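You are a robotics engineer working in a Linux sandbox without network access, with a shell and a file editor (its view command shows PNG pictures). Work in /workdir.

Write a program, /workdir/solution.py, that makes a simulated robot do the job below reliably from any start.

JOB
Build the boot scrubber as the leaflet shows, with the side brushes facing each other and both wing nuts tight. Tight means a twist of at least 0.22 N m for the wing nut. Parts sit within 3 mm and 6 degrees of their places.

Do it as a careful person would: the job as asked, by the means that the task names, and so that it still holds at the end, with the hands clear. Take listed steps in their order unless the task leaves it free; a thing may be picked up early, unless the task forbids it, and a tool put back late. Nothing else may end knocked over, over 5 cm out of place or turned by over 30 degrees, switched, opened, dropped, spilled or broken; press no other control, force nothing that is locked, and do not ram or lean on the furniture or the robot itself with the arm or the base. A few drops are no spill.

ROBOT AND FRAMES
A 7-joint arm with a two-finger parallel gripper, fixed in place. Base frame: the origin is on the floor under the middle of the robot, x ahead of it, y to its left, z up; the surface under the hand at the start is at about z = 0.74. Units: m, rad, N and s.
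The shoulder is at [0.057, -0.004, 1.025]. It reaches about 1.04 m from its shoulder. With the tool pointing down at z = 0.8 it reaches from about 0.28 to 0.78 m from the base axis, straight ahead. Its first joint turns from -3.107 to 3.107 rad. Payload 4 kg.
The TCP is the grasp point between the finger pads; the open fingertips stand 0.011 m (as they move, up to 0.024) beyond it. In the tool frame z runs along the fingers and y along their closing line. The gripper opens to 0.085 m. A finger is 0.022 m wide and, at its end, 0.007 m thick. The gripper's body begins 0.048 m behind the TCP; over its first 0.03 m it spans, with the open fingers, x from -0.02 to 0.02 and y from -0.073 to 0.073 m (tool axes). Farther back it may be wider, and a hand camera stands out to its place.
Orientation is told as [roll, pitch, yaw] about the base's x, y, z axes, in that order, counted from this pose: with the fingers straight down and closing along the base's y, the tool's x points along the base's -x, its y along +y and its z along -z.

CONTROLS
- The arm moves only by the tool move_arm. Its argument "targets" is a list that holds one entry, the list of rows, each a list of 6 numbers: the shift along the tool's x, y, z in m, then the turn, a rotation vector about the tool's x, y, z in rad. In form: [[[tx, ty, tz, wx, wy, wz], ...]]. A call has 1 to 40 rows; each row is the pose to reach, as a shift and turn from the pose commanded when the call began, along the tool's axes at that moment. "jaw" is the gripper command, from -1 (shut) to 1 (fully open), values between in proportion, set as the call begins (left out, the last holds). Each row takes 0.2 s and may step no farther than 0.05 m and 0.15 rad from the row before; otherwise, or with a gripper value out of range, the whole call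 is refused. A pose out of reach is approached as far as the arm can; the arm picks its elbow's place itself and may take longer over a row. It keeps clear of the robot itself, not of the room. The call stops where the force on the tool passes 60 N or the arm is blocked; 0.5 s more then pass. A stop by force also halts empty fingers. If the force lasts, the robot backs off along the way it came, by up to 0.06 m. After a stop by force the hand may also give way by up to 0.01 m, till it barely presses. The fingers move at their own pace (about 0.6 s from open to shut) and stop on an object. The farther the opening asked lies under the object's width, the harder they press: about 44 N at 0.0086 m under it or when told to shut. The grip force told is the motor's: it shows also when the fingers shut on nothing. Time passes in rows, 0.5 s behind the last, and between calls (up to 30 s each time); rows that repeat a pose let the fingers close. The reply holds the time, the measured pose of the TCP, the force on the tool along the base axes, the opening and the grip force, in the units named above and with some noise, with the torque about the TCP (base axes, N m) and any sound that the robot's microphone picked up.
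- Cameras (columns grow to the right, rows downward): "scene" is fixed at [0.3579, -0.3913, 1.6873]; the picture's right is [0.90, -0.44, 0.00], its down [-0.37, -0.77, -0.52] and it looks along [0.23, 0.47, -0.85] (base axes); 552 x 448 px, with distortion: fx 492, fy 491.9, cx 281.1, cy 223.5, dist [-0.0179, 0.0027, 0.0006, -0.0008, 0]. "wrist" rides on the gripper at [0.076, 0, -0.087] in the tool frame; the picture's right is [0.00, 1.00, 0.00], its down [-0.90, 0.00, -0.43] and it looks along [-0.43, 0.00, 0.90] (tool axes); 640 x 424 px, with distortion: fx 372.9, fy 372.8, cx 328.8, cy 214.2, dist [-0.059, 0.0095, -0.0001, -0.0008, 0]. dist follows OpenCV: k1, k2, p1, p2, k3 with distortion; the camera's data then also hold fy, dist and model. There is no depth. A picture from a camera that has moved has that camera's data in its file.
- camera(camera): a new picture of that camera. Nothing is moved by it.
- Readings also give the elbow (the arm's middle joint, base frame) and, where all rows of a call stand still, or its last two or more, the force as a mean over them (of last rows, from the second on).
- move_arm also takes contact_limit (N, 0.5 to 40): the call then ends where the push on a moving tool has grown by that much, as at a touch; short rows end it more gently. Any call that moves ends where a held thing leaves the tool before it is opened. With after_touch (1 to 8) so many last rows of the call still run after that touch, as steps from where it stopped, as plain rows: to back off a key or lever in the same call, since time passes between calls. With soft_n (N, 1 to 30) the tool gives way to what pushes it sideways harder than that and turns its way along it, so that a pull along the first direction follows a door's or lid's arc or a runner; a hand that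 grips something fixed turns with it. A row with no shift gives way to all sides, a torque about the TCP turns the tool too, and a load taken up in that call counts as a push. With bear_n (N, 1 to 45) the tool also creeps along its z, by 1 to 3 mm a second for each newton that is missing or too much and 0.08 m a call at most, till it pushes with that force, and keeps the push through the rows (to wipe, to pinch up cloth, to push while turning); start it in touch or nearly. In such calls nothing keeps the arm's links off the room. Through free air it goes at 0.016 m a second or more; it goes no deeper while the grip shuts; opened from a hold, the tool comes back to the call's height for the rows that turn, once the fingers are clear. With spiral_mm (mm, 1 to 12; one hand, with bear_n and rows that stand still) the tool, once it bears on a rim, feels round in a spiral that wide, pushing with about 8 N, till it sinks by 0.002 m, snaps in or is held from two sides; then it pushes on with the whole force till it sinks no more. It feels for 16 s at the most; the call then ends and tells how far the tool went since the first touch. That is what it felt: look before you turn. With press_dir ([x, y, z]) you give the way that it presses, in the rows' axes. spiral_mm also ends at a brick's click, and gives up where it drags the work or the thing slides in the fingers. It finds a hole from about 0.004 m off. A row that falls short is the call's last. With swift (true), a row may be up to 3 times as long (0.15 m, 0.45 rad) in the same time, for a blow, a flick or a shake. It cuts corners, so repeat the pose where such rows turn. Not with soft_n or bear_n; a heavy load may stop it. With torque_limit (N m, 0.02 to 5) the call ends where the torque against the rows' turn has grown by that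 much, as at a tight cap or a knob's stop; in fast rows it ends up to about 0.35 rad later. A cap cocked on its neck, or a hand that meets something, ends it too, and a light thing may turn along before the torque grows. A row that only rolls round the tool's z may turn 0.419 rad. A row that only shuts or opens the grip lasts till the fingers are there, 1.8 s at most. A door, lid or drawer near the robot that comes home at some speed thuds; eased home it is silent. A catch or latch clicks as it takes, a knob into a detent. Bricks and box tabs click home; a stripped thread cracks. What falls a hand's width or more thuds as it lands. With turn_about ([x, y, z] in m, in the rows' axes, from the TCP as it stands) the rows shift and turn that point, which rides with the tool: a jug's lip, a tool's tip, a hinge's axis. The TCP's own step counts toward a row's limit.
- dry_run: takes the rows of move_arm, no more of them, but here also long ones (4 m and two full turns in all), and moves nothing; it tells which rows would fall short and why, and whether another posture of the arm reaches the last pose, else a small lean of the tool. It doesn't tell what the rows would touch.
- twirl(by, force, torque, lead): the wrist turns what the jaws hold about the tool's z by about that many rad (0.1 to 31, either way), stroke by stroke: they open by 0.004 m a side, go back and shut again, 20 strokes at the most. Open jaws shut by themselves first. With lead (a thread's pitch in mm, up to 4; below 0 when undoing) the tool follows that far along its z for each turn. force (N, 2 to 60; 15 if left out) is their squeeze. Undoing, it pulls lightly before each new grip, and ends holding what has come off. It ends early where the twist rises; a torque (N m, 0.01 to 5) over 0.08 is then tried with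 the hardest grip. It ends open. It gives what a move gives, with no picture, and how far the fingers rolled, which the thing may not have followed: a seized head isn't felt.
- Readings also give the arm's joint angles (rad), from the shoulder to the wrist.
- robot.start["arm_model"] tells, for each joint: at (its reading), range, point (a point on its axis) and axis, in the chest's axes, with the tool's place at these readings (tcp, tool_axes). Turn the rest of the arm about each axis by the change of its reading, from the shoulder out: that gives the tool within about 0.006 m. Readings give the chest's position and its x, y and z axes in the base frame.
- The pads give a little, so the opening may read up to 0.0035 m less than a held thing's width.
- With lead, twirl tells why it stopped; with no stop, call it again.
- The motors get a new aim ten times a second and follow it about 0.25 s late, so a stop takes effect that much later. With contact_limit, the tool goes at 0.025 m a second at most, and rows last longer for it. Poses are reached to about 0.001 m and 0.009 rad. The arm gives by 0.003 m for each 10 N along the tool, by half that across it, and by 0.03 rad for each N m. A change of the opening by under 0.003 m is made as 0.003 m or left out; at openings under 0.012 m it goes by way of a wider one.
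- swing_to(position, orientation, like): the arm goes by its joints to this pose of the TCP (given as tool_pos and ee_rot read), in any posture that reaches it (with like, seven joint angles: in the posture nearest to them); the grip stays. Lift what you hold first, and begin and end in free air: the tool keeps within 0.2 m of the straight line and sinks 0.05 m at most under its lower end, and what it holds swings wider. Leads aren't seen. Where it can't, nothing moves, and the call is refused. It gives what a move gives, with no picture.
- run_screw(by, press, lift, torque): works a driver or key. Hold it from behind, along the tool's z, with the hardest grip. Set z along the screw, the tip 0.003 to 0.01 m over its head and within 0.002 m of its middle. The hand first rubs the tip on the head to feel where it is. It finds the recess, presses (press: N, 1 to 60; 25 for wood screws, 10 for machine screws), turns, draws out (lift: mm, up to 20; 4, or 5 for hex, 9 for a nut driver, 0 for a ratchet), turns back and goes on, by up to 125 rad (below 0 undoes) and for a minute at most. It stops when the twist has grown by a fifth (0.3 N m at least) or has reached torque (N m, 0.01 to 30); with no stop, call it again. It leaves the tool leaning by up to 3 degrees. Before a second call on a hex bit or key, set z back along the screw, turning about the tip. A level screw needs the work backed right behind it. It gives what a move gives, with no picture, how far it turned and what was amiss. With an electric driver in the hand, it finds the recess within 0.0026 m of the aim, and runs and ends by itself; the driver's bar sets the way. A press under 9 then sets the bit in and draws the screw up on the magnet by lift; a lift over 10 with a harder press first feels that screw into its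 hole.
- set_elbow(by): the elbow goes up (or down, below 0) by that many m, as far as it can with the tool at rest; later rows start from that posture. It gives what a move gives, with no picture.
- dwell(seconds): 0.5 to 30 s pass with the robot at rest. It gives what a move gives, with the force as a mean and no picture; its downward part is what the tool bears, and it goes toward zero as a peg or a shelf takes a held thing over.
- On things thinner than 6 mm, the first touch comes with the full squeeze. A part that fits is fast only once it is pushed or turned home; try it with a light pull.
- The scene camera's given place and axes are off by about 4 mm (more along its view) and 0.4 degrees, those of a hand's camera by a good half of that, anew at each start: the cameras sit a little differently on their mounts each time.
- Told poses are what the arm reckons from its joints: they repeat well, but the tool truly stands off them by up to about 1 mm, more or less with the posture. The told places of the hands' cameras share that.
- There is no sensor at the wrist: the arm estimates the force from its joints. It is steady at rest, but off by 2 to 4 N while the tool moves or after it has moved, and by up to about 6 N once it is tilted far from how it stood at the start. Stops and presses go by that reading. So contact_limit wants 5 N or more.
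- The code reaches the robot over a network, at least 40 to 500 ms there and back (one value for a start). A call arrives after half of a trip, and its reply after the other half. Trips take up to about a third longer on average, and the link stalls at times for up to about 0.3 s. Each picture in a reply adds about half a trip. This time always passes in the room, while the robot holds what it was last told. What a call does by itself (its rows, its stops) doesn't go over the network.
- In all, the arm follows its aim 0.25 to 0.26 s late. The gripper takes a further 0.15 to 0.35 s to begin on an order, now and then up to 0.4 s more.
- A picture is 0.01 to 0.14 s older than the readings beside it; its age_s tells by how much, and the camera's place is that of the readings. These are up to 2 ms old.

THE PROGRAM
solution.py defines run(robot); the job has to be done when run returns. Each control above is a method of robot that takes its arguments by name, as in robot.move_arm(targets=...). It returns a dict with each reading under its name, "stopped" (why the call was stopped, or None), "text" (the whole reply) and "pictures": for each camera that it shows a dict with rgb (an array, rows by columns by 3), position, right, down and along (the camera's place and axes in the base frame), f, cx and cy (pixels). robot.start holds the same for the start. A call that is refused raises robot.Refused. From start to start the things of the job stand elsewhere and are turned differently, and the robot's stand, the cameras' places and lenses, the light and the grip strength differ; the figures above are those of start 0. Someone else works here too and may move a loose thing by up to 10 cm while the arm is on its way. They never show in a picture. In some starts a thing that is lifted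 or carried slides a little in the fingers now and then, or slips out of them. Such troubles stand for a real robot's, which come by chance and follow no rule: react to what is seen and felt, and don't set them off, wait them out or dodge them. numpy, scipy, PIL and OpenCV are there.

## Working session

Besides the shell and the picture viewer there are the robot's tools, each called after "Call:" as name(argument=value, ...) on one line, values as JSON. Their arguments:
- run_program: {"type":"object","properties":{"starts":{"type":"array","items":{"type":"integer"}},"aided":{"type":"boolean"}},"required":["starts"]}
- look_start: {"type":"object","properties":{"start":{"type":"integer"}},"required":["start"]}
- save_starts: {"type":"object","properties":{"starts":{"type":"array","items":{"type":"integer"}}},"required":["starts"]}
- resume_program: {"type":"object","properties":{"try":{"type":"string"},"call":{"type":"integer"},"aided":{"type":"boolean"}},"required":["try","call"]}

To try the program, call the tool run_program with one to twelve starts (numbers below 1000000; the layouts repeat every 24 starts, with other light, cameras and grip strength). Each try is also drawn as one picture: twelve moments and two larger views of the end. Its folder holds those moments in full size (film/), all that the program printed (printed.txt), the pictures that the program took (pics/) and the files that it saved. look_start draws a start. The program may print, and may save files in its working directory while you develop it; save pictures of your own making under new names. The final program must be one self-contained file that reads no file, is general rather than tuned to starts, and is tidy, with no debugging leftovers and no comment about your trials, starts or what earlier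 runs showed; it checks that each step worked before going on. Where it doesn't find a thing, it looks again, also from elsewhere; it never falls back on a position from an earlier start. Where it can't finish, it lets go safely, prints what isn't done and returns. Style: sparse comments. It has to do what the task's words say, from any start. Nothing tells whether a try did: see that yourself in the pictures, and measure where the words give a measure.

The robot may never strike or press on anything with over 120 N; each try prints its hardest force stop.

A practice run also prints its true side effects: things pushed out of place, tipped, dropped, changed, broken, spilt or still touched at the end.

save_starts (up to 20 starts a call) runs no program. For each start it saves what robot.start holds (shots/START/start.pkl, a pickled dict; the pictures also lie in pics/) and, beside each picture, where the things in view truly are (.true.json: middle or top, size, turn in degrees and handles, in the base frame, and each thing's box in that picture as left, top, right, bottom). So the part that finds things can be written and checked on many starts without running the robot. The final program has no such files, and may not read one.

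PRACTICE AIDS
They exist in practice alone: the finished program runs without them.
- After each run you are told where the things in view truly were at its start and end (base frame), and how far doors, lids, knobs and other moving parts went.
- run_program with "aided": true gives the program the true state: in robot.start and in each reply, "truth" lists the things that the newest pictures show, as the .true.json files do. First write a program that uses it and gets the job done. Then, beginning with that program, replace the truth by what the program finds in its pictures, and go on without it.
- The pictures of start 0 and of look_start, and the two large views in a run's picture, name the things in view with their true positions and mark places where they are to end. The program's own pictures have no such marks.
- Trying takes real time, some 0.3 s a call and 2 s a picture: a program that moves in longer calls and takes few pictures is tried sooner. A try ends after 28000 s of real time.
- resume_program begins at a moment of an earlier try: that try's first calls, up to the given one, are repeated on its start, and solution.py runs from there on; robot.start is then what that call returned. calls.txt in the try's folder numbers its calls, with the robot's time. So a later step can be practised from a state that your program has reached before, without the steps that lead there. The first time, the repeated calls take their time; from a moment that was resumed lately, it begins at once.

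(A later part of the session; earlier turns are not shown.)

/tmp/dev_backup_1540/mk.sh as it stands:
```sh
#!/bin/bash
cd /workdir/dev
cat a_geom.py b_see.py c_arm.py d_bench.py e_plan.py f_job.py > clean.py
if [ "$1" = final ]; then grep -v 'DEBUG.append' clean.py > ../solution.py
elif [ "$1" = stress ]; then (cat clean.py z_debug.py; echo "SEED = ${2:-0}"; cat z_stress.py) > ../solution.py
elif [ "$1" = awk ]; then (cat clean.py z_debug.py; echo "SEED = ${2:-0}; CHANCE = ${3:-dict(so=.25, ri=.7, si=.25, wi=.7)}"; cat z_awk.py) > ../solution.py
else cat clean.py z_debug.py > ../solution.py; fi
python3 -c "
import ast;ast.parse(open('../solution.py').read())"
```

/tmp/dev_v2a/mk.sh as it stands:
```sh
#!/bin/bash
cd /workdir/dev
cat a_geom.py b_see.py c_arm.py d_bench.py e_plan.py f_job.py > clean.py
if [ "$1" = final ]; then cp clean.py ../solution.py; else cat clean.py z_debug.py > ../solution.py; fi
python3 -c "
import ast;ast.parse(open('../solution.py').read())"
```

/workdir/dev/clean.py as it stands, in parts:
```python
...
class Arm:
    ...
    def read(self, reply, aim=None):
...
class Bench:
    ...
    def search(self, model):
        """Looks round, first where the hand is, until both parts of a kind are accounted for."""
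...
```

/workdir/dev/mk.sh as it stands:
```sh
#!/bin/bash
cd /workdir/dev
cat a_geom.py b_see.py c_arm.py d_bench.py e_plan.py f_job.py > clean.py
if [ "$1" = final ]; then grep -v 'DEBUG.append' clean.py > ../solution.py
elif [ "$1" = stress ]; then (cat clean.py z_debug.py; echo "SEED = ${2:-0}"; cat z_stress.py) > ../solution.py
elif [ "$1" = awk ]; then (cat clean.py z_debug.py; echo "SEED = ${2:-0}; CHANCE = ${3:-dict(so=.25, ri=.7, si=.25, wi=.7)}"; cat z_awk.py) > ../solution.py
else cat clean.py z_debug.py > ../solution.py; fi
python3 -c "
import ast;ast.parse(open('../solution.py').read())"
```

Call:
run_program(starts=[113,137,71,72,73,74,75,76,77,78,79,86])

```text
start 113: the program ran to its end; ended at 715 s after 289 calls; force stops 0; side effects: none; picture: runs/026_start113/film.png
truly, at the start (base frame, m): scrubber base middle [0.536, 0.046, 0.795], turned -168.0 degrees; sole brush middle [0.7, 0.312, 0.759], turned 60.0 degrees; riser sleeve middle [0.522, 0.216, 0.76], turned -81.0 degrees; side brush middle [0.434, 0.248, 0.762], turned 155.0 degrees; sole brush middle [0.538, -0.377, 0.759], turned -17.0 degrees; riser sleeve middle [0.74, 0.043, 0.76], turned -10.0 degrees; side brush middle [0.662, -0.134, 0.762], turned 146.0 degrees; wing nut middle [0.638, 0.501, 0.751], turned 56.0 degrees; wing nut middle [0.799, -0.236, 0.751], turned -90.0 degrees
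truly, at the end (base frame, m): scrubber base middle [0.536, 0.046, 0.795], turned -168.0 degrees; sole brush middle [0.528, 0.085, 0.771], turned 12.0 degrees; side brush middle [0.458, 0.029, 0.814], turned -168.0 degrees; sole brush middle [0.545, 0.007, 0.771], turned 12.0 degrees; side brush middle [0.614, 0.063, 0.814], turned 12.0 degrees; wing nut middle [0.626, 0.065, 0.848], turned 41.0 degrees; wing nut middle [0.446, 0.026, 0.848], turned 28.0 degrees; leaflet middle [0.874, 0.05, 0.873], turned -92.0 degrees
The boot scrubber is built and both wing nuts are tight.

start 137: the program ran to its end; ended at 724 s after 308 calls; force stops 0; side effects: none; picture: runs/026_start137/film.png
truly, at the start (base frame, m): scrubber base middle [0.536, 0.046, 0.795], turned -168.0 degrees; sole brush middle [0.7, 0.312, 0.759], turned 60.0 degrees; riser sleeve middle [0.522, 0.216, 0.76], turned -81.0 degrees; side brush middle [0.434, 0.248, 0.762], turned 155.0 degrees; sole brush middle [0.538, -0.377, 0.759], turned -17.0 degrees; riser sleeve middle [0.74, 0.043, 0.76], turned -10.0 degrees; side brush middle [0.662, -0.134, 0.762], turned 146.0 degrees; wing nut middle [0.638, 0.501, 0.751], turned 56.0 degrees; wing nut middle [0.799, -0.236, 0.751], turned -90.0 degrees
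truly, at the end (base frame, m): scrubber base middle [0.536, 0.046, 0.795], turned -168.0 degrees; sole brush middle [0.527, 0.085, 0.771], turned 12.0 degrees; side brush middle [0.458, 0.029, 0.814], turned -168.0 degrees; sole brush middle [0.545, 0.007, 0.771], turned 12.0 degrees; side brush middle [0.614, 0.063, 0.814], turned 12.0 degrees; wing nut middle [0.626, 0.065, 0.848], turned 38.0 degrees; wing nut middle [0.446, 0.026, 0.848], turned 37.0 degrees; leaflet middle [0.874, 0.05, 0.873], turned -92.0 degrees
setback: the hand met something on its way in
The boot scrubber is built and both wing nuts are tight.

start 71: the program ran to its end; ended at 795 s after 340 calls; force stops 0; side effects: none; picture: runs/026_start71/film.png
truly, at the start (base frame, m): scrubber base middle [0.626, 0.057, 0.795], turned 83.0 degrees; sole brush middle [0.497, 0.304, 0.759], turned 42.0 degrees; riser sleeve middle [0.618, 0.272, 0.76], turned 110.0 degrees; side brush middle [0.592, 0.499, 0.762], turned -168.0 degrees; sole brush middle [0.61, -0.169, 0.759], turned 62.0 degrees; riser sleeve middle [0.824, -0.161, 0.76], turned -9.0 degrees; side brush middle [0.416, 0.089, 0.762], turned -166.0 degrees; wing nut middle [0.745, 0.263, 0.751], turned -89.0 degrees; wing nut middle [0.463, 0.205, 0.751], turned -68.0 degrees
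truly, at the end (base frame, m): scrubber base middle [0.626, 0.057, 0.795], turned 82.0 degrees; sole brush middle [0.587, 0.063, 0.771], turned 82.0 degrees; side brush middle [0.615, -0.023, 0.814], turned -98.0 degrees; sole brush middle [0.666, 0.052, 0.771], turned 83.0 degrees; riser sleeve middle [0.615, -0.034, 0.772], turned 84.0 degrees; side brush middle [0.638, 0.136, 0.814], turned 82.0 degrees; wing nut middle [0.614, -0.034, 0.848], turned -153.0 degrees; wing nut middle [0.639, 0.148, 0.848], turned -138.0 degrees; leaflet middle [0.948, 0.222, 0.873], turned -93.0 degrees
setback: the sole brush slipped out of the fingers
setback: the riser sleeve slipped out of the fingers
The boot scrubber is built and both wing nuts are tight.

start 72: the program ran to its end; ended at 790 s after 347 calls; force stops 0; side effects: none; picture: runs/026_start72/film.png
truly, at the start (base frame, m): scrubber base middle [0.569, 0.192, 0.795], turned 96.0 degrees; sole brush middle [0.642, 0.52, 0.759], turned 89.0 degrees; riser sleeve middle [0.604, 0.379, 0.76], turned 13.0 degrees; side brush middle [0.755, 0.423, 0.762], turned -19.0 degrees; sole brush middle [0.656, -0.026, 0.759], turned 1.0 degrees; riser sleeve middle [0.56, -0.042, 0.76], turned 61.0 degrees; side brush middle [0.684, -0.241, 0.762], turned 66.0 degrees; wing nut middle [0.778, 0.319, 0.751], turned -34.0 degrees; wing nut middle [0.736, 0.054, 0.751], turned -115.0 degrees
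truly, at the end (base frame, m): scrubber base middle [0.569, 0.192, 0.795], turned 96.0 degrees; sole brush middle [0.529, 0.188, 0.771], turned 96.0 degrees; side brush middle [0.578, 0.113, 0.814], turned -84.0 degrees; sole brush middle [0.609, 0.197, 0.771], turned 96.0 degrees; side brush middle [0.561, 0.272, 0.814], turned 96.0 degrees; wing nut middle [0.559, 0.284, 0.848], turned 65.0 degrees; wing nut middle [0.579, 0.101, 0.848], turned -147.0 degrees; leaflet middle [0.935, 0.061, 0.873], turned -83.0 degrees
setback: the sole brush slipped out of the fingers
setback: the sole brush slipped out of the fingers
The boot scrubber is built and both wing nuts are tight.

start 73: the program ran to its end; ended at 651 s after 302 calls; force stops 0; side effects: none; picture: runs/026_start73/film.png
truly, at the start (base frame, m): scrubber base middle [0.613, 0.119, 0.795], turned 175.0 degrees; sole brush middle [0.496, 0.463, 0.759], turned -131.0 degrees; riser sleeve middle [0.796, 0.215, 0.76], turned 137.0 degrees; side brush middle [0.405, 0.294, 0.762], turned -123.0 degrees; sole brush middle [0.412, 0.016, 0.759], turned 126.0 degrees; riser sleeve middle [0.786, 0.011, 0.76], turned 63.0 degrees; side brush middle [0.745, -0.197, 0.762], turned -38.0 degrees; wing nut middle [0.505, 0.341, 0.751], turned 123.0 degrees; wing nut middle [0.704, -0.069, 0.751], turned 157.0 degrees
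truly, at the end (base frame, m): scrubber base middle [0.613, 0.118, 0.795], turned 175.0 degrees; sole brush middle [0.617, 0.158, 0.771], turned 175.0 degrees; side brush middle [0.533, 0.124, 0.814], turned 175.0 degrees; sole brush middle [0.61, 0.078, 0.771], turned 175.0 degrees; side brush middle [0.693, 0.113, 0.814], turned -5.0 degrees; wing nut middle [0.522, 0.126, 0.848], turned 56.0 degrees; wing nut middle [0.705, 0.111, 0.848], turned -144.0 degrees; leaflet middle [0.964, 0.158, 0.873], turned -90.0 degrees
setback: the fingers did not close on what they should have
The boot scrubber is built and both wing nuts are tight.

start 74: the program ran to its end; ended at 637 s after 277 calls; force stops 0; side effects: none; picture: runs/026_start74/film.png
truly, at the start (base frame, m): scrubber base middle [0.501, 0.119, 0.795], turned -169.0 degrees; sole brush middle [0.739, 0.432, 0.759], turned 41.0 degrees; riser sleeve middle [0.678, 0.158, 0.76], turned 47.0 degrees; side brush middle [0.531, 0.415, 0.762], turned -49.0 degrees; sole brush middle [0.623, -0.044, 0.759], turned -10.0 degrees; riser sleeve middle [0.739, 0.176, 0.76], turned 65.0 degrees; side brush middle [0.51, -0.156, 0.762], turned -11.0 degrees; wing nut middle [0.689, 0.292, 0.751], turned -83.0 degrees; wing nut middle [0.724, -0.162, 0.751], turned 44.0 degrees
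truly, at the end (base frame, m): scrubber base middle [0.501, 0.119, 0.795], turned -169.0 degrees; sole brush middle [0.493, 0.159, 0.771], turned 11.0 degrees; side brush middle [0.579, 0.135, 0.814], turned 11.0 degrees; sole brush middle [0.509, 0.08, 0.771], turned 11.0 degrees; side brush middle [0.422, 0.103, 0.814], turned -169.0 degrees; wing nut middle [0.591, 0.137, 0.848], turned -142.0 degrees; wing nut middle [0.41, 0.101, 0.848], turned 36.0 degrees; leaflet middle [0.881, 0.077, 0.873], turned -89.0 degrees
The boot scrubber is built and both wing nuts are tight.

start 75: the program ran to its end; ended at 1098 s after 447 calls; force stops 0; side effects: none; picture: runs/026_start75/film.png
truly, at the start (base frame, m): scrubber base middle [0.648, 0.232, 0.795], turned -79.0 degrees; sole brush middle [0.784, 0.495, 0.759], turned 13.0 degrees; riser sleeve middle [0.538, 0.414, 0.76], turned 168.0 degrees; side brush middle [0.671, 0.586, 0.762], turned 105.0 degrees; sole brush middle [0.649, 0.027, 0.759], turned -116.0 degrees; riser sleeve middle [0.504, 0.144, 0.76], turned 117.0 degrees; side brush middle [0.419, 0.132, 0.762], turned -31.0 degrees; wing nut middle [0.468, 0.365, 0.751], turned 154.0 degrees; wing nut middle [0.307, 0.09, 0.751], turned -163.0 degrees
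truly, at the end (base frame, m): scrubber base middle [0.648, 0.232, 0.795], turned -79.0 degrees; sole brush middle [0.688, 0.24, 0.771], turned 101.0 degrees; side brush middle [0.634, 0.311, 0.814], turned 101.0 degrees; sole brush middle [0.61, 0.225, 0.771], turned 101.0 degrees; side brush middle [0.664, 0.154, 0.814], turned -80.0 degrees; wing nut middle [0.631, 0.323, 0.848], turned -122.0 degrees; wing nut middle [0.666, 0.142, 0.848], turned -144.0 degrees; leaflet middle [0.883, 0.225, 0.873], turned -90.0 degrees
setback: the sole brush slipped out of the fingers
setback: the sole brush slipped out of the fingers
setback: the sole brush slipped out of the fingers
setback: the sole brush is coming loose
setback: the wing nut slipped out of the fingers
The boot scrubber is built and both wing nuts are tight.

start 76: the program ran to its end; ended at 799 s after 325 calls; force stops 0; side effects: none; picture: runs/026_start76/film.png
truly, at the start (base frame, m): scrubber base middle [0.719, 0.135, 0.795], turned -146.0 degrees; sole brush middle [0.637, 0.51, 0.759], turned 77.0 degrees; riser sleeve middle [0.55, 0.274, 0.76], turned 14.0 degrees; side brush middle [0.445, 0.255, 0.762], turned -12.0 degrees; sole brush middle [0.592, -0.15, 0.759], turned 22.0 degrees; riser sleeve middle [0.898, -0.094, 0.76], turned 175.0 degrees; side brush middle [0.522, -0.021, 0.762], turned -178.0 degrees; wing nut middle [0.508, 0.175, 0.751], turned 89.0 degrees; wing nut middle [0.742, -0.225, 0.751], turned -112.0 degrees
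truly, at the end (base frame, m): scrubber base middle [0.648, 0.108, 0.795], turned -137.0 degrees; sole brush middle [0.621, 0.138, 0.771], turned 43.0 degrees; side brush middle [0.708, 0.162, 0.814], turned 43.0 degrees; sole brush middle [0.676, 0.078, 0.771], turned 43.0 degrees; side brush middle [0.591, 0.053, 0.814], turned -137.0 degrees; wing nut middle [0.581, 0.045, 0.848], turned 36.0 degrees; wing nut middle [0.716, 0.171, 0.848], turned -137.0 degrees; leaflet middle [0.982, 0.246, 0.873], turned -91.0 degrees
The boot scrubber is built and both wing nuts are tight.

start 77: the program ran to its end; ended at 792 s after 330 calls; force stops 0; side effects: none; picture: runs/026_start77/film.png
truly, at the start (base frame, m): scrubber base middle [0.647, 0.062, 0.795], turned 89.0 degrees; sole brush middle [0.678, 0.367, 0.759], turned -40.0 degrees; riser sleeve middle [0.701, 0.239, 0.76], turned -112.0 degrees; side brush middle [0.519, 0.586, 0.762], turned -159.0 degrees; sole brush middle [0.777, 0.22, 0.759], turned 101.0 degrees; riser sleeve middle [0.54, 0.39, 0.76], turned 72.0 degrees; side brush middle [0.457, 0.077, 0.762], turned 28.0 degrees; wing nut middle [0.586, 0.343, 0.751], turned 174.0 degrees; wing nut middle [0.567, -0.11, 0.751], turned 149.0 degrees
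truly, at the end (base frame, m): scrubber base middle [0.647, 0.062, 0.795], turned 88.0 degrees; sole brush middle [0.687, 0.062, 0.771], turned 88.0 degrees; side brush middle [0.645, -0.018, 0.814], turned -92.0 degrees; sole brush middle [0.607, 0.064, 0.771], turned 88.0 degrees; riser sleeve middle [0.645, -0.029, 0.772], turned 126.0 degrees; side brush middle [0.65, 0.142, 0.814], turned 88.0 degrees; wing nut middle [0.65, 0.154, 0.848], turned -143.0 degrees; wing nut middle [0.645, -0.03, 0.848], turned -159.0 degrees; leaflet middle [0.952, 0.209, 0.873], turned -92.0 degrees
The boot scrubber is built and both wing nuts are tight.

start 78: the program ran to its end; ended at 623 s after 286 calls; force stops 0; side effects: none; picture: runs/026_start78/film.png
truly, at the start (base frame, m): scrubber base middle [0.497, 0.205, 0.795], turned 118.0 degrees; sole brush middle [0.573, 0.486, 0.759], turned -157.0 degrees; riser sleeve middle [0.645, 0.392, 0.76], turned -11.0 degrees; side brush middle [0.514, 0.388, 0.762], turned -89.0 degrees; sole brush middle [0.718, 0.042, 0.759], turned 22.0 degrees; riser sleeve middle [0.664, 0.203, 0.76], turned 19.0 degrees; side brush middle [0.478, -0.129, 0.762], turned -101.0 degrees; wing nut middle [0.698, 0.396, 0.751], turned -154.0 degrees; wing nut middle [0.763, 0.135, 0.751], turned 121.0 degrees
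truly, at the end (base frame, m): scrubber base middle [0.497, 0.205, 0.795], turned 118.0 degrees; sole brush middle [0.461, 0.186, 0.771], turned 118.0 degrees; side brush middle [0.534, 0.134, 0.814], turned -62.0 degrees; sole brush middle [0.532, 0.224, 0.771], turned -62.0 degrees; riser sleeve middle [0.539, 0.124, 0.772], turned 118.0 degrees; side brush middle [0.459, 0.276, 0.814], turned 118.0 degrees; wing nut middle [0.453, 0.286, 0.848], turned -117.0 degrees; wing nut middle [0.54, 0.124, 0.848], turned -130.0 degrees
The boot scrubber is built and both wing nuts are tight.

start 79: the program ran to its end; ended at 850 s after 342 calls; force stops 0; side effects: none; picture: runs/026_start79/film.png
truly, at the start (base frame, m): scrubber base middle [0.436, 0.128, 0.795], turned -103.0 degrees; sole brush middle [0.684, 0.496, 0.759], turned 13.0 degrees; riser sleeve middle [0.59, 0.438, 0.76], turned 177.0 degrees; side brush middle [0.582, 0.611, 0.762], turned -149.0 degrees; sole brush middle [0.668, 0.084, 0.759], turned 153.0 degrees; riser sleeve middle [0.694, 0.18, 0.76], turned -4.0 degrees; side brush middle [0.483, -0.148, 0.762], turned 8.0 degrees; wing nut middle [0.357, 0.36, 0.751], turned -90.0 degrees; wing nut middle [0.624, 0.27, 0.751], turned 149.0 degrees
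truly, at the end (base frame, m): scrubber base middle [0.436, 0.128, 0.795], turned -103.0 degrees; sole brush middle [0.397, 0.137, 0.771], turned 77.0 degrees; side brush middle [0.42, 0.05, 0.814], turned -103.0 degrees; sole brush middle [0.476, 0.12, 0.771], turned -103.0 degrees; riser sleeve middle [0.417, 0.038, 0.772], turned 57.0 degrees; side brush middle [0.455, 0.207, 0.814], turned 77.0 degrees; wing nut middle [0.416, 0.039, 0.848], turned -146.0 degrees; wing nut middle [0.456, 0.218, 0.848], turned -114.0 degrees
setback: the sole brush is coming loose
setback: the sole brush is coming loose
The boot scrubber is built and both wing nuts are tight.

start 86: the program ran to its end; ended at 904 s after 402 calls; force stops 0; side effects: none; picture: runs/026_start86/film.png
truly, at the start (base frame, m): scrubber base middle [0.557, 0.09, 0.795], turned 19.0 degrees; sole brush middle [0.878, 0.365, 0.759], turned -173.0 degrees; riser sleeve middle [0.726, 0.011, 0.76], turned -37.0 degrees; side brush middle [0.532, 0.327, 0.762], turned 152.0 degrees; sole brush middle [0.782, 0.167, 0.759], turned -78.0 degrees; riser sleeve middle [0.644, -0.143, 0.76], turned -149.0 degrees; side brush middle [0.7, -0.302, 0.762], turned -166.0 degrees; wing nut middle [0.709, 0.316, 0.751], turned 1.0 degrees; wing nut middle [0.735, -0.065, 0.751], turned 74.0 degrees
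truly, at the end (base frame, m): scrubber base middle [0.557, 0.09, 0.795], turned 19.0 degrees; sole brush middle [0.57, 0.052, 0.771], turned -162.0 degrees; side brush middle [0.633, 0.115, 0.814], turned 18.0 degrees; sole brush middle [0.545, 0.127, 0.771], turned 19.0 degrees; side brush middle [0.482, 0.064, 0.814], turned -162.0 degrees; wing nut middle [0.47, 0.06, 0.848], turned 29.0 degrees; wing nut middle [0.644, 0.119, 0.848], turned 34.0 degrees
setback: the fingers did not close on what they should have
setback: the sole brush slipped out of the fingers
setback: the sole brush slipped out of the fingers
setback: the riser sleeve slipped out of the fingers
The boot scrubber is built and both wing nuts are tight.
```

```bash
cd /workdir; for r in 026_start137 025_start67 026_start73 026_start86 025_start60; do echo == $r; python3 - $r <<'E'
import sys,re
L=open(f'runs/{sys.argv[1]}/log.txt').read().split('\n')
for i,l in enumerate(L):
    if 'SETBACK the hand met' in l or 'SETBACK the fingers' in l:
        before=[x for x in L[:i] if 'PLAN' in x][-1]; name=re.search(r'(sole brush|side brush|riser sleeve|wing nut)',before)[1]
        after=next(x for x in L[i:] if ('PLAN' in x or 'SEARCHED' in x) and name in x)
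        print(l); print('  ',before[:150]); print('  ',after[:220])
E
done; grep -h TWIST runs/02[56]_*/log.txt | awk '{print $3}' | sort -g | sed -n '1p;$p'; grep -B6 -A10 "coming loose" runs/026_start79/log.txt | cut -c1-190 | head -50
```

```text
== 026_start137
[87] SETBACK the hand met something on its way in
   [85] PLAN seat side brush [651.9, -127.2, 740.0] yaw 56.0 tilt 0.0 m36  polar [0.62, -0.22, 0.78, 0.0, 0.0, 1.2] w 52.0 open 0.078 0.0s
   [107] SEARCHED side brush ['side brush [578.1, -103.6, 740.0] yaw 57.0 tilt 0.0 m42311x ']
== 025_start67
[44] SETBACK the hand met something on its way in
   [42] PLAN seat sole brush [426.2, 399.8, 740.0] yaw 77.5 tilt 0.0 m23  polar [0.54, 0.83, 0.77, 0.0, 0.0, 0.52] w 39.6 open 0.066 0.0s
   [55] SEARCHED sole brush ['sole brush [382.2, 426.8, 740.0] yaw 76.5 tilt 0.0 m23829x ']
== 026_start73
[80] SETBACK the fingers did not close on what they should have
   [77] PLAN seat riser sleeve [598.3, -38.1, 740.0] yaw -92.0 tilt 0.0 m39  polar [0.54, -0.07, 0.79, 0.0, 0.0, 0.0] w 22.0 open 0.048 0.0s
   [99] SEARCHED riser sleeve ['riser sleeve [516.0, -66.1, 740.0] yaw 102.5 tilt 0.0 m3785x ']
== 026_start86
[49] SETBACK the fingers did not close on what they should have
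   [46] PLAN spot [0.54, 0.91, 0.77, 0.61, -0.34, 1.06] sole brush [878.6, 364.9, 740.0] yaw 7.2 tilt 0.0 m31  polar [0.89, 0.42, 0.77, -0.2, -0.67, -0.3
   [60] SEARCHED sole brush ['sole brush [952.8, 362.2, 740.0] yaw 6.5 tilt 0.0 m21904x ']
== 025_start60
[24] SETBACK the fingers did not close on what they should have
   [21] PLAN seat sole brush [715.2, -222.7, 740.0] yaw -3.5 tilt 0.0 m28  polar [0.69, -0.33, 0.77, 0.0, 0.0, 0.27] w 39.6 open 0.066 0.0s
   [35] SEARCHED sole brush ['sole brush [701.7, -294.3, 740.0] yaw -179.0 tilt 0.0 m24251x ', 'sole brush [792.6, 383.5, 740.0] yaw 137.5 tilt 0.0 m10 ']
-0.1
1.08
[22]   look 10 t 50
[22] PLAN seat sole brush [668.0, 84.4, 740.0] yaw -27.1 tilt 0.0 m29  polar [0.61, 0.14, 0.77, 0.0, 0.0, -0.61] w 39.6 open 0.066 0.0s
[23]    . move 2 {'jaw': 0.55} p [668.5, 84.6, 861.9] r [0.002, 0.0, 2.668] F [0.6, 2.5, -0.3] Mz -0.04 w 0.0659 0.0 q [0.335, -0.276, 1.197, -0.443]
[24]    . move 5 {'contact_limit': 12} p [667.8, 83.8, 770.4] r [0.002, 0.0, 2.667] F [0.0, 1.2, 0.1] Mz 0.21 w 0.0659 0.0 q [0.305, -0.302, 1.007, -0.421]
[25]    . move 1 {'jaw': -1.0} p [668.0, 83.8, 771.3] r [0.002, 0.002, 2.667] F [0.0, 1.2, -0.1] Mz 0.2 w 0.0402 32.5 q [0.305, -0.302, 1.007, -0.421]
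[26]    . move 19  p [475.0, 119.2, 826.3] r [0.0, 0.0, -1.796] F [1.1, 1.4, -0.7] Mz 0.05 w 0.0359 31.5 q [-0.157, 0.136, 0.702, 0.944]
[26] SETBACK the sole brush is coming loose
[27]    . move 7  p [589.3, 107.0, 821.7] r [0.005, 0.0, -1.895] F [-0.5, 1.5, -0.7] Mz 0.12 w 0.0359 31.7 q [-0.129, 0.12, 0.897, 0.955]
[28]    . move 3 {'contact_limit': 7} p [588.9, 106.9, 778.8] r [0.005, 0.0, -1.895] F [-0.1, 1.3, 0.8] Mz -0.12 w 0.0359 32.0 q [-0.105, 0.112, 0.801, 0.96] stopped in row 3: the force on t
[28] EXTRA stopped in row 3: the force on the tool changed by as much as was asked; the commanded pose now lies on the ro
[29]    . move 1 {'jaw': 0.17} p [588.9, 107.3, 778.8] r [0.0, 0.002, -1.895] F [0.1, 1.3, -0.3] Mz 0.01 w 0.0499 0.0 q [-0.108, 0.11, 0.806, 0.965]
[30]    . move 4  p [589.0, 107.3, 839.2] r [0.002, 0.003, -1.895] F [-1.1, 1.8, -2.0] Mz -0.14 w 0.0499 0.1 q [-0.124, 0.101, 0.941, 0.97]
[31]    . move 1 {'jaw': 0.5} p [588.9, 107.4, 838.8] r [0.0, 0.002, -1.895] F [-1.0, 1.8, -2.0] Mz -0.16 w 0.064 0.0 q [-0.124, 0.101, 0.941, 0.97]
[32]    . move 3  p [589.3, 106.8, 879.4] r [0.002, 0.003, -1.895] F [-0.9, 1.5, -0.8] Mz -0.22 w 0.064 0.1 q [-0.131, 0.096, 1.037, 0.977]
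[33]    . move 4  p [589.2, 107.6, 950.2] r [0.002, 0.003, -1.895] F [-0.2, 1.1, -1.7] Mz -0.04 w 0.064 0.2 q [-0.143, 0.087, 1.22, 0.984]
[34]    . move 12 {'jaw': 1.0} p [435.9, 127.6, 970.3] r [0.002, -0.003, -0.614] F [0.6, 1.4, -0.2] Mz 0.12 w 0.0846 0.0 q [-0.511, 0.185, 1.091, 2.014]
[35]   look 11 t 81
--
[73]   look 23 t 176
[73] PLAN seat sole brush [488.4, 327.4, 740.0] yaw 156.6 tilt 0.0 m31  polar [0.54, 0.65, 0.77, 0.0, 0.0, -1.06] w 39.6 open 0.066 0.0s
[74]    . move 2 {'jaw': 0.55} p [488.4, 327.3, 860.9] r [-0.002, 0.0, 2.737] F [0.4, 0.2, 1.1] Mz 0.12 w 0.0659 0.1 q [0.524, -0.407, 1.045, -0.74]
[75]    . move 5 {'contact_limit': 12} p [488.2, 327.5, 770.9] r [-0.002, 0.0, 2.739] F [0.5, 1.8, -0.1] Mz 0.12 w 0.0659 0.0 q [0.454, -0.469, 0.848, -0.691]
[76]    . move 1 {'jaw': -1.0} p [488.4, 327.8, 771.7] r [-0.002, 0.0, 2.731] F [0.2, 1.6, -0.2] Mz 0.05 w 0.0402 32.0 q [0.457, -0.471, 0.85, -0.698]
[77]    . move 21  p [396.6, 136.7, 826.8] r [0.0, 0.003, -1.791] F [-0.3, 1.4, 0.0] Mz 0.11 w 0.0359 32.8 q [0.112, -0.098, 0.578, 1.068]
[77] SETBACK the sole brush is coming loose
[78]    . move 14  p [589.7, 107.0, 822.8] r [0.002, -0.002, -1.892] F [-1.0, 1.9, 0.2] Mz -0.01 w 0.0359 32.9 q [0.15, -0.127, 0.908, 1.15]
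[79]    . move 3 {'contact_limit': 7} p [589.3, 106.9, 790.4] r [0.005, 0.005, -1.892] F [0.1, 1.7, 1.5] Mz -0.1 w 0.0359 32.8 q [0.133, -0.134, 0.824, 1.157] stopped in row 3: the force on 
[79] EXTRA stopped in row 3: the force on the tool changed by as much as was asked; the commanded pose now lies on the ro
[80]    . move 1 {'jaw': 0.17} p [589.4, 107.0, 790.4] r [0.002, -0.002, -1.892] F [0.4, 1.8, 0.9] Mz -0.11 w 0.0499 0.0 q [0.136, -0.131, 0.838, 1.152]
[81]    . move 3  p [589.1, 107.4, 850.6] r [0.002, -0.002, -1.892] F [0.7, 2.4, -1.7] Mz -0.02 w 0.0499 0.1 q [0.14, -0.108, 0.97, 1.134]
[82]    . move 1 {'jaw': 0.5} p [589.1, 107.5, 850.4] r [0.002, -0.002, -1.892] F [0.7, 2.4, -1.5] Mz -0.02 w 0.064 0.0 q [0.14, -0.108, 0.972, 1.134]
[83]    . move 2  p [588.6, 107.6, 890.7] r [0.003, -0.002, -1.894] F [-0.1, 0.8, -2.6] Mz -0.23 w 0.064 0.0 q [0.14, -0.098, 1.066, 1.124]
[84]    . move 3  p [588.7, 107.2, 950.2] r [0.003, -0.002, -1.892] F [-0.1, 1.4, -1.3] Mz -0.21 w 0.064 0.1 q [0.138, -0.082, 1.22, 1.112]
[85]    . move 12 {'jaw': 1.0} p [435.9, 128.5, 970.3] r [-0.002, -0.003, -0.611] F [0.3, 0.8, -0.9] Mz -0.06 w 0.085 0.2 q [-0.178, 0.063, 1.082, 2.14]
[86]   look 24 t 208
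```

View /workdir/runs/026_start75/film.png

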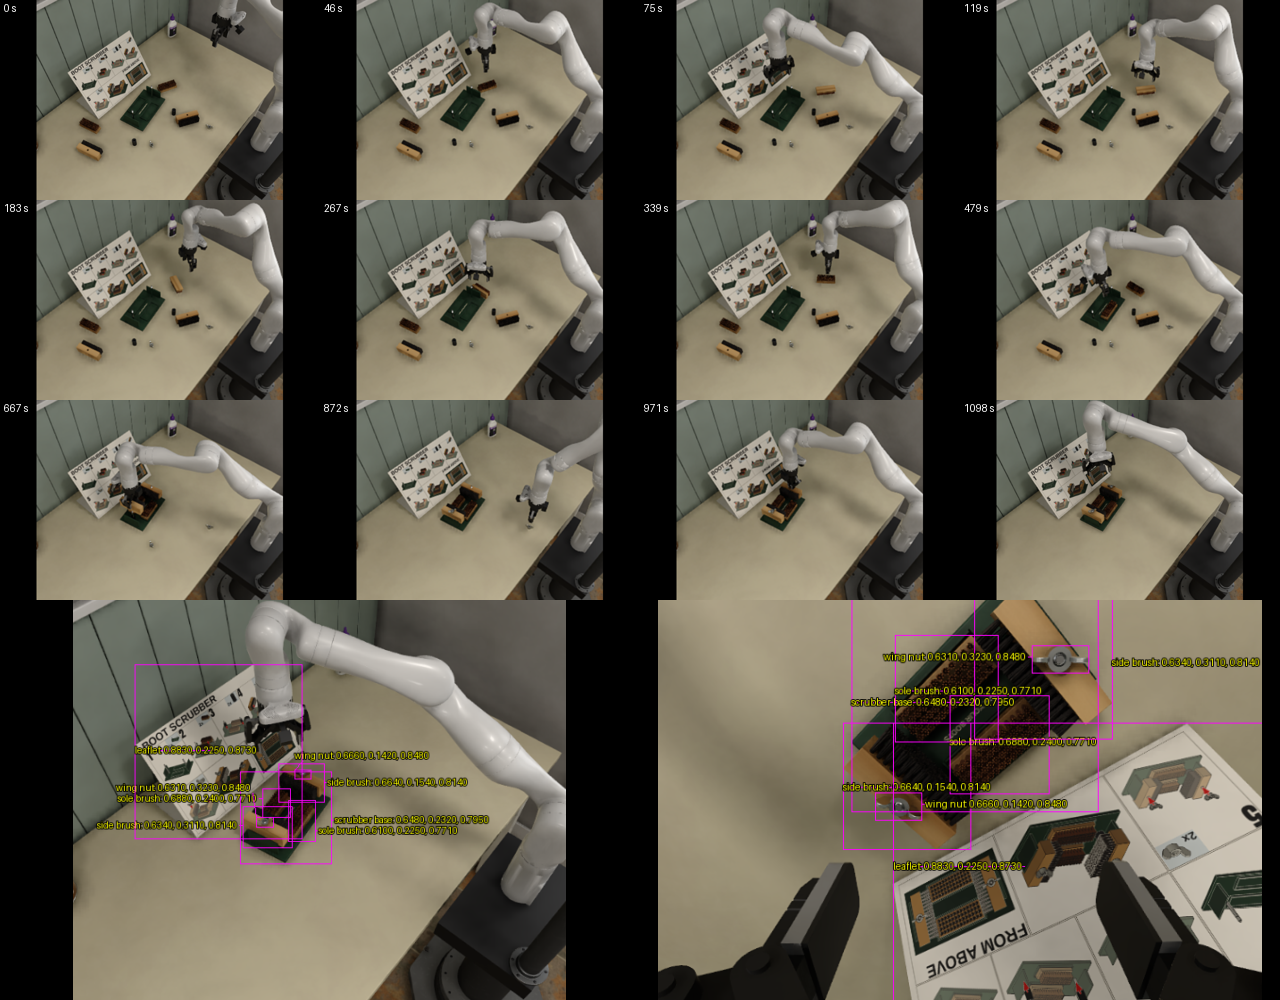

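```bash
cd /workdir; for f in runs/02[456]_*/log.txt; do echo $(basename $(dirname $f)) $(grep TWIST $f | awk '{print $3}'); done | awk 'NF!=3 || $2<0.65 || $3<0.65'; f=$(grep -l "TWIST -0.1" runs/02[56]_*/log.txt | head -1); grep -B16 -A14 "TWIST -0.1" $f | cut -c1-230
```

```text
024_start50 0.92 -0.22 0.83
025_start70 0.94 -0.1 0.8
[274]    . move 1  p [717.3, 156.9, 864.5] r [0.0, -0.001, 1.629] F [-0.1, -0.8, 1.1] Mz 0.2 w 0.0189 43.6 q [0.353, -0.312, 1.405, -1.621]
[275]    . dwel  {'seconds': 0.5} p [717.3, 156.9, 864.5] r [0.0, -0.001, 1.629] F [-0.2, -0.5, 1.1] Mz 0.2 w 0.0189 43.2 q [0.353, -0.312, 1.405, -1.621]
[276]    . move 1  p [717.3, 156.9, 864.4] r [0.0, -0.002, 1.527] F [0.3, 0.6, 0.8] Mz 0.16 w 0.0189 43.3 q [0.37, -0.326, 1.407, -1.716]
[277]    . dwel  {'seconds': 0.5} p [717.3, 156.9, 864.4] r [0.0, -0.002, 1.529] F [0.2, 0.6, 0.9] Mz 0.14 w 0.0189 44.2 q [0.37, -0.326, 1.407, -1.716]
[278]    . move 1  p [717.3, 156.9, 864.4] r [0.0, -0.002, 1.428] F [0.8, 0.2, -0.4] Mz 0.06 w 0.0189 44.1 q [0.386, -0.342, 1.408, -1.81]
[279]    . dwel  {'seconds': 0.5} p [717.3, 156.9, 864.4] r [0.0, -0.002, 1.428] F [0.7, 0.4, -0.4] Mz 0.06 w 0.0189 43.8 q [0.386, -0.342, 1.408, -1.81]
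[280]    . move 1  p [717.3, 156.9, 864.4] r [-0.002, -0.002, 1.328] F [0.3, -0.1, 1.1] Mz 0.0 w 0.0189 43.6 q [0.403, -0.356, 1.41, -1.904]
[281]    . dwel  {'seconds': 0.5} p [717.3, 156.9, 864.4] r [0.0, -0.002, 1.328] F [0.4, -0.2, 1.2] Mz -0.01 w 0.0189 43.5 q [0.403, -0.356, 1.41, -1.904]
[282]    . move 1  p [717.3, 156.9, 864.4] r [0.0, -0.002, 1.227] F [0.5, -0.5, 0.6] Mz 0.01 w 0.0189 43.9 q [0.419, -0.37, 1.412, -1.998]
[283]    . dwel  {'seconds': 0.5} p [717.3, 156.9, 864.4] r [0.0, -0.002, 1.227] F [0.5, -0.4, 0.7] Mz -0.02 w 0.0189 44.0 q [0.419, -0.37, 1.412, -1.998]
[284]    . move 1  p [717.2, 156.9, 864.4] r [0.0, -0.002, 1.131] F [-0.4, 0.4, -0.8] Mz 0.0 w 0.0189 43.7 q [0.436, -0.384, 1.414, -2.091]
[285]    . dwel  {'seconds': 0.5} p [717.2, 156.9, 864.4] r [0.0, -0.002, 1.131] F [-0.5, 0.4, -0.8] Mz -0.01 w 0.0189 43.7 q [0.435, -0.384, 1.414, -2.089]
[286]    . move 1  p [717.0, 156.8, 864.4] r [0.0, -0.002, 1.032] F [0.5, -0.1, 0.6] Mz -0.04 w 0.0189 43.8 q [0.452, -0.398, 1.415, -2.185]
[287]    . dwel  {'seconds': 0.5} p [717.0, 156.8, 864.4] r [0.0, -0.002, 1.032] F [0.5, -0.1, 0.5] Mz -0.05 w 0.0189 44.3 q [0.452, -0.398, 1.415, -2.185]
[288]    . move 1  p [717.0, 156.8, 864.4] r [0.0, -0.002, 0.928] F [-0.9, -1.2, 0.0] Mz -0.1 w 0.0189 43.8 q [0.469, -0.414, 1.417, -2.281]
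[289]    . dwel  {'seconds': 0.5} p [717.0, 156.8, 864.4] r [0.0, -0.002, 0.928] F [-0.9, -1.2, 0.0] Mz -0.1 w 0.0189 43.7 q [0.468, -0.414, 1.417, -2.281]
[289] TWIST -0.1
[290]    . move 1 {'jaw': 0.32} p [717.0, 156.8, 864.4] r [0.0, -0.002, 0.928] F [-1.0, -1.4, -0.1] Mz -0.11 w 0.0557 0.1 q [0.468, -0.414, 1.417, -2.281]
[291]    . dwel  {'seconds': 0.5} p [717.0, 156.8, 864.5] r [0.0, -0.002, 0.928] F [-1.0, -1.4, 0.0] Mz -0.1 w 0.0557 0.1 q [0.468, -0.414, 1.417, -2.281]
[292]    . move 1  p [717.0, 156.8, 864.4] r [0.0, -0.002, 0.928] F [-1.0, -1.3, 0.0] Mz -0.1 w 0.0557 0.1 q [0.468, -0.414, 1.417, -2.281]
[293]    . move 15  p [717.4, 156.4, 865.1] r [0.002, -0.002, -2.21] F [0.4, -0.3, 0.9] Mz 0.05 w 0.0557 0.0 q [-0.087, 0.08, 1.391, 0.668]
[294]    . move 1 {'jaw': -1.0} p [717.3, 157.3, 865.0] r [0.004, -0.002, -2.211] F [0.3, -1.0, 0.4] Mz 0.07 w 0.0189 44.2 q [-0.087, 0.08, 1.388, 0.665]
[295]    . move 13 {'torque_limit': 0.5} p [717.4, 157.1, 864.6] r [0.003, 0.0, 1.541] F [0.2, -0.5, 1.4] Mz 0.1 w 0.0189 43.6 q [0.347, -0.307, 1.414, -1.71]
[296]    . move 1 {'jaw': 0.32} p [717.4, 157.1, 864.6] r [0.003, -0.002, 1.541] F [0.1, -0.6, 1.4] Mz 0.11 w 0.0557 0.0 q [0.347, -0.307, 1.412, -1.71]
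[297]    . move 15  p [716.7, 156.8, 864.8] r [-0.002, -0.004, -1.594] F [-1.4, -1.3, -0.5] Mz 0.12 w 0.0557 0.0 q [-0.209, 0.188, 1.396, 1.241]
[298]    . move 1 {'jaw': -1.0} p [717.2, 157.2, 865.0] r [-0.001, -0.003, -1.595] F [0.4, 0.5, 0.2] Mz 0.09 w 0.0189 43.2 q [-0.209, 0.188, 1.396, 1.239]
[299]    . move 15 {'torque_limit': 0.5} p [717.4, 157.3, 864.4] r [0.0, -0.002, 1.546] F [-1.0, 0.0, -0.3] Mz 0.13 w 0.0189 43.9 q [0.375, -0.332, 1.408, -1.696]
[300]    . move 1 {'jaw': 0.32} p [717.4, 157.3, 864.4] r [0.0, -0.002, 1.545] F [-1.1, -0.3, -0.3] Mz 0.14 w 0.0557 0.0 q [0.375, -0.332, 1.408, -1.698]
[301]    . move 15  p [717.2, 156.6, 865.2] r [0.002, -0.002, -1.597] F [-0.5, 0.2, 1.0] Mz -0.02 w 0.0557 0.0 q [-0.183, 0.164, 1.393, 1.246]
[302]    . move 1 {'jaw': -1.0} p [717.1, 156.8, 865.3] r [0.0, -0.002, -1.599] F [-0.5, 0.4, 1.2] Mz 0.0 w 0.0189 43.9 q [-0.183, 0.164, 1.393, 1.244]
[303]    . move 15 {'torque_limit': 0.5} p [717.3, 157.4, 864.6] r [0.003, 0.0, 1.545] F [0.0, 0.1, 0.8] Mz 0.04 w 0.0189 43.4 q [0.356, -0.316, 1.414, -1.705]
```

```bash
cd /workdir; cat dev/z_stress.py; dev/mk.sh stress 31
```

```text
# ==== development only: lets go of parts on the way, to practise picking them up again
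_RNG = {}
_send = Arm.send
def _ssend(arm, rows, opening=None, **options):
    rng = _RNG.setdefault('r', np.random.default_rng(int(abs(arm.robot.start['tool_pos'][1]) * 1e4) + SEED))
    if arm.held and not options and len(rows) >= 8 and abs(rows[-1][0]) + abs(rows[-1][1]) > 0.05:
        name = arm.held.model.name
        if _RNG.get(name, 0) < 2 and rng.random() < 0.45:
            _RNG[name] = _RNG.get(name, 0) + 1
            k = rng.integers(3, len(rows)); _send(arm, rows[:k])
            if rng.random() < 0.75 and to_polar(arm.aim)[0] > 0.42:
                p = to_polar(arm.aim); p[2] += 0.02; p[3] = rng.uniform(-.9, .9); p[4] = rng.uniform(-.7, 0.1)
                if reachable(from_polar(*p)): arm.line(raised(arm.aim, .02)); arm.line(from_polar(*p))
            _log('DROP', name, _f(to_polar(arm.aim), 1, 2))
            return _send(arm, np.zeros((3, 6)), arm.width + 0.02)
    return _send(arm, rows, opening, **options)
Arm.send = _ssend
```

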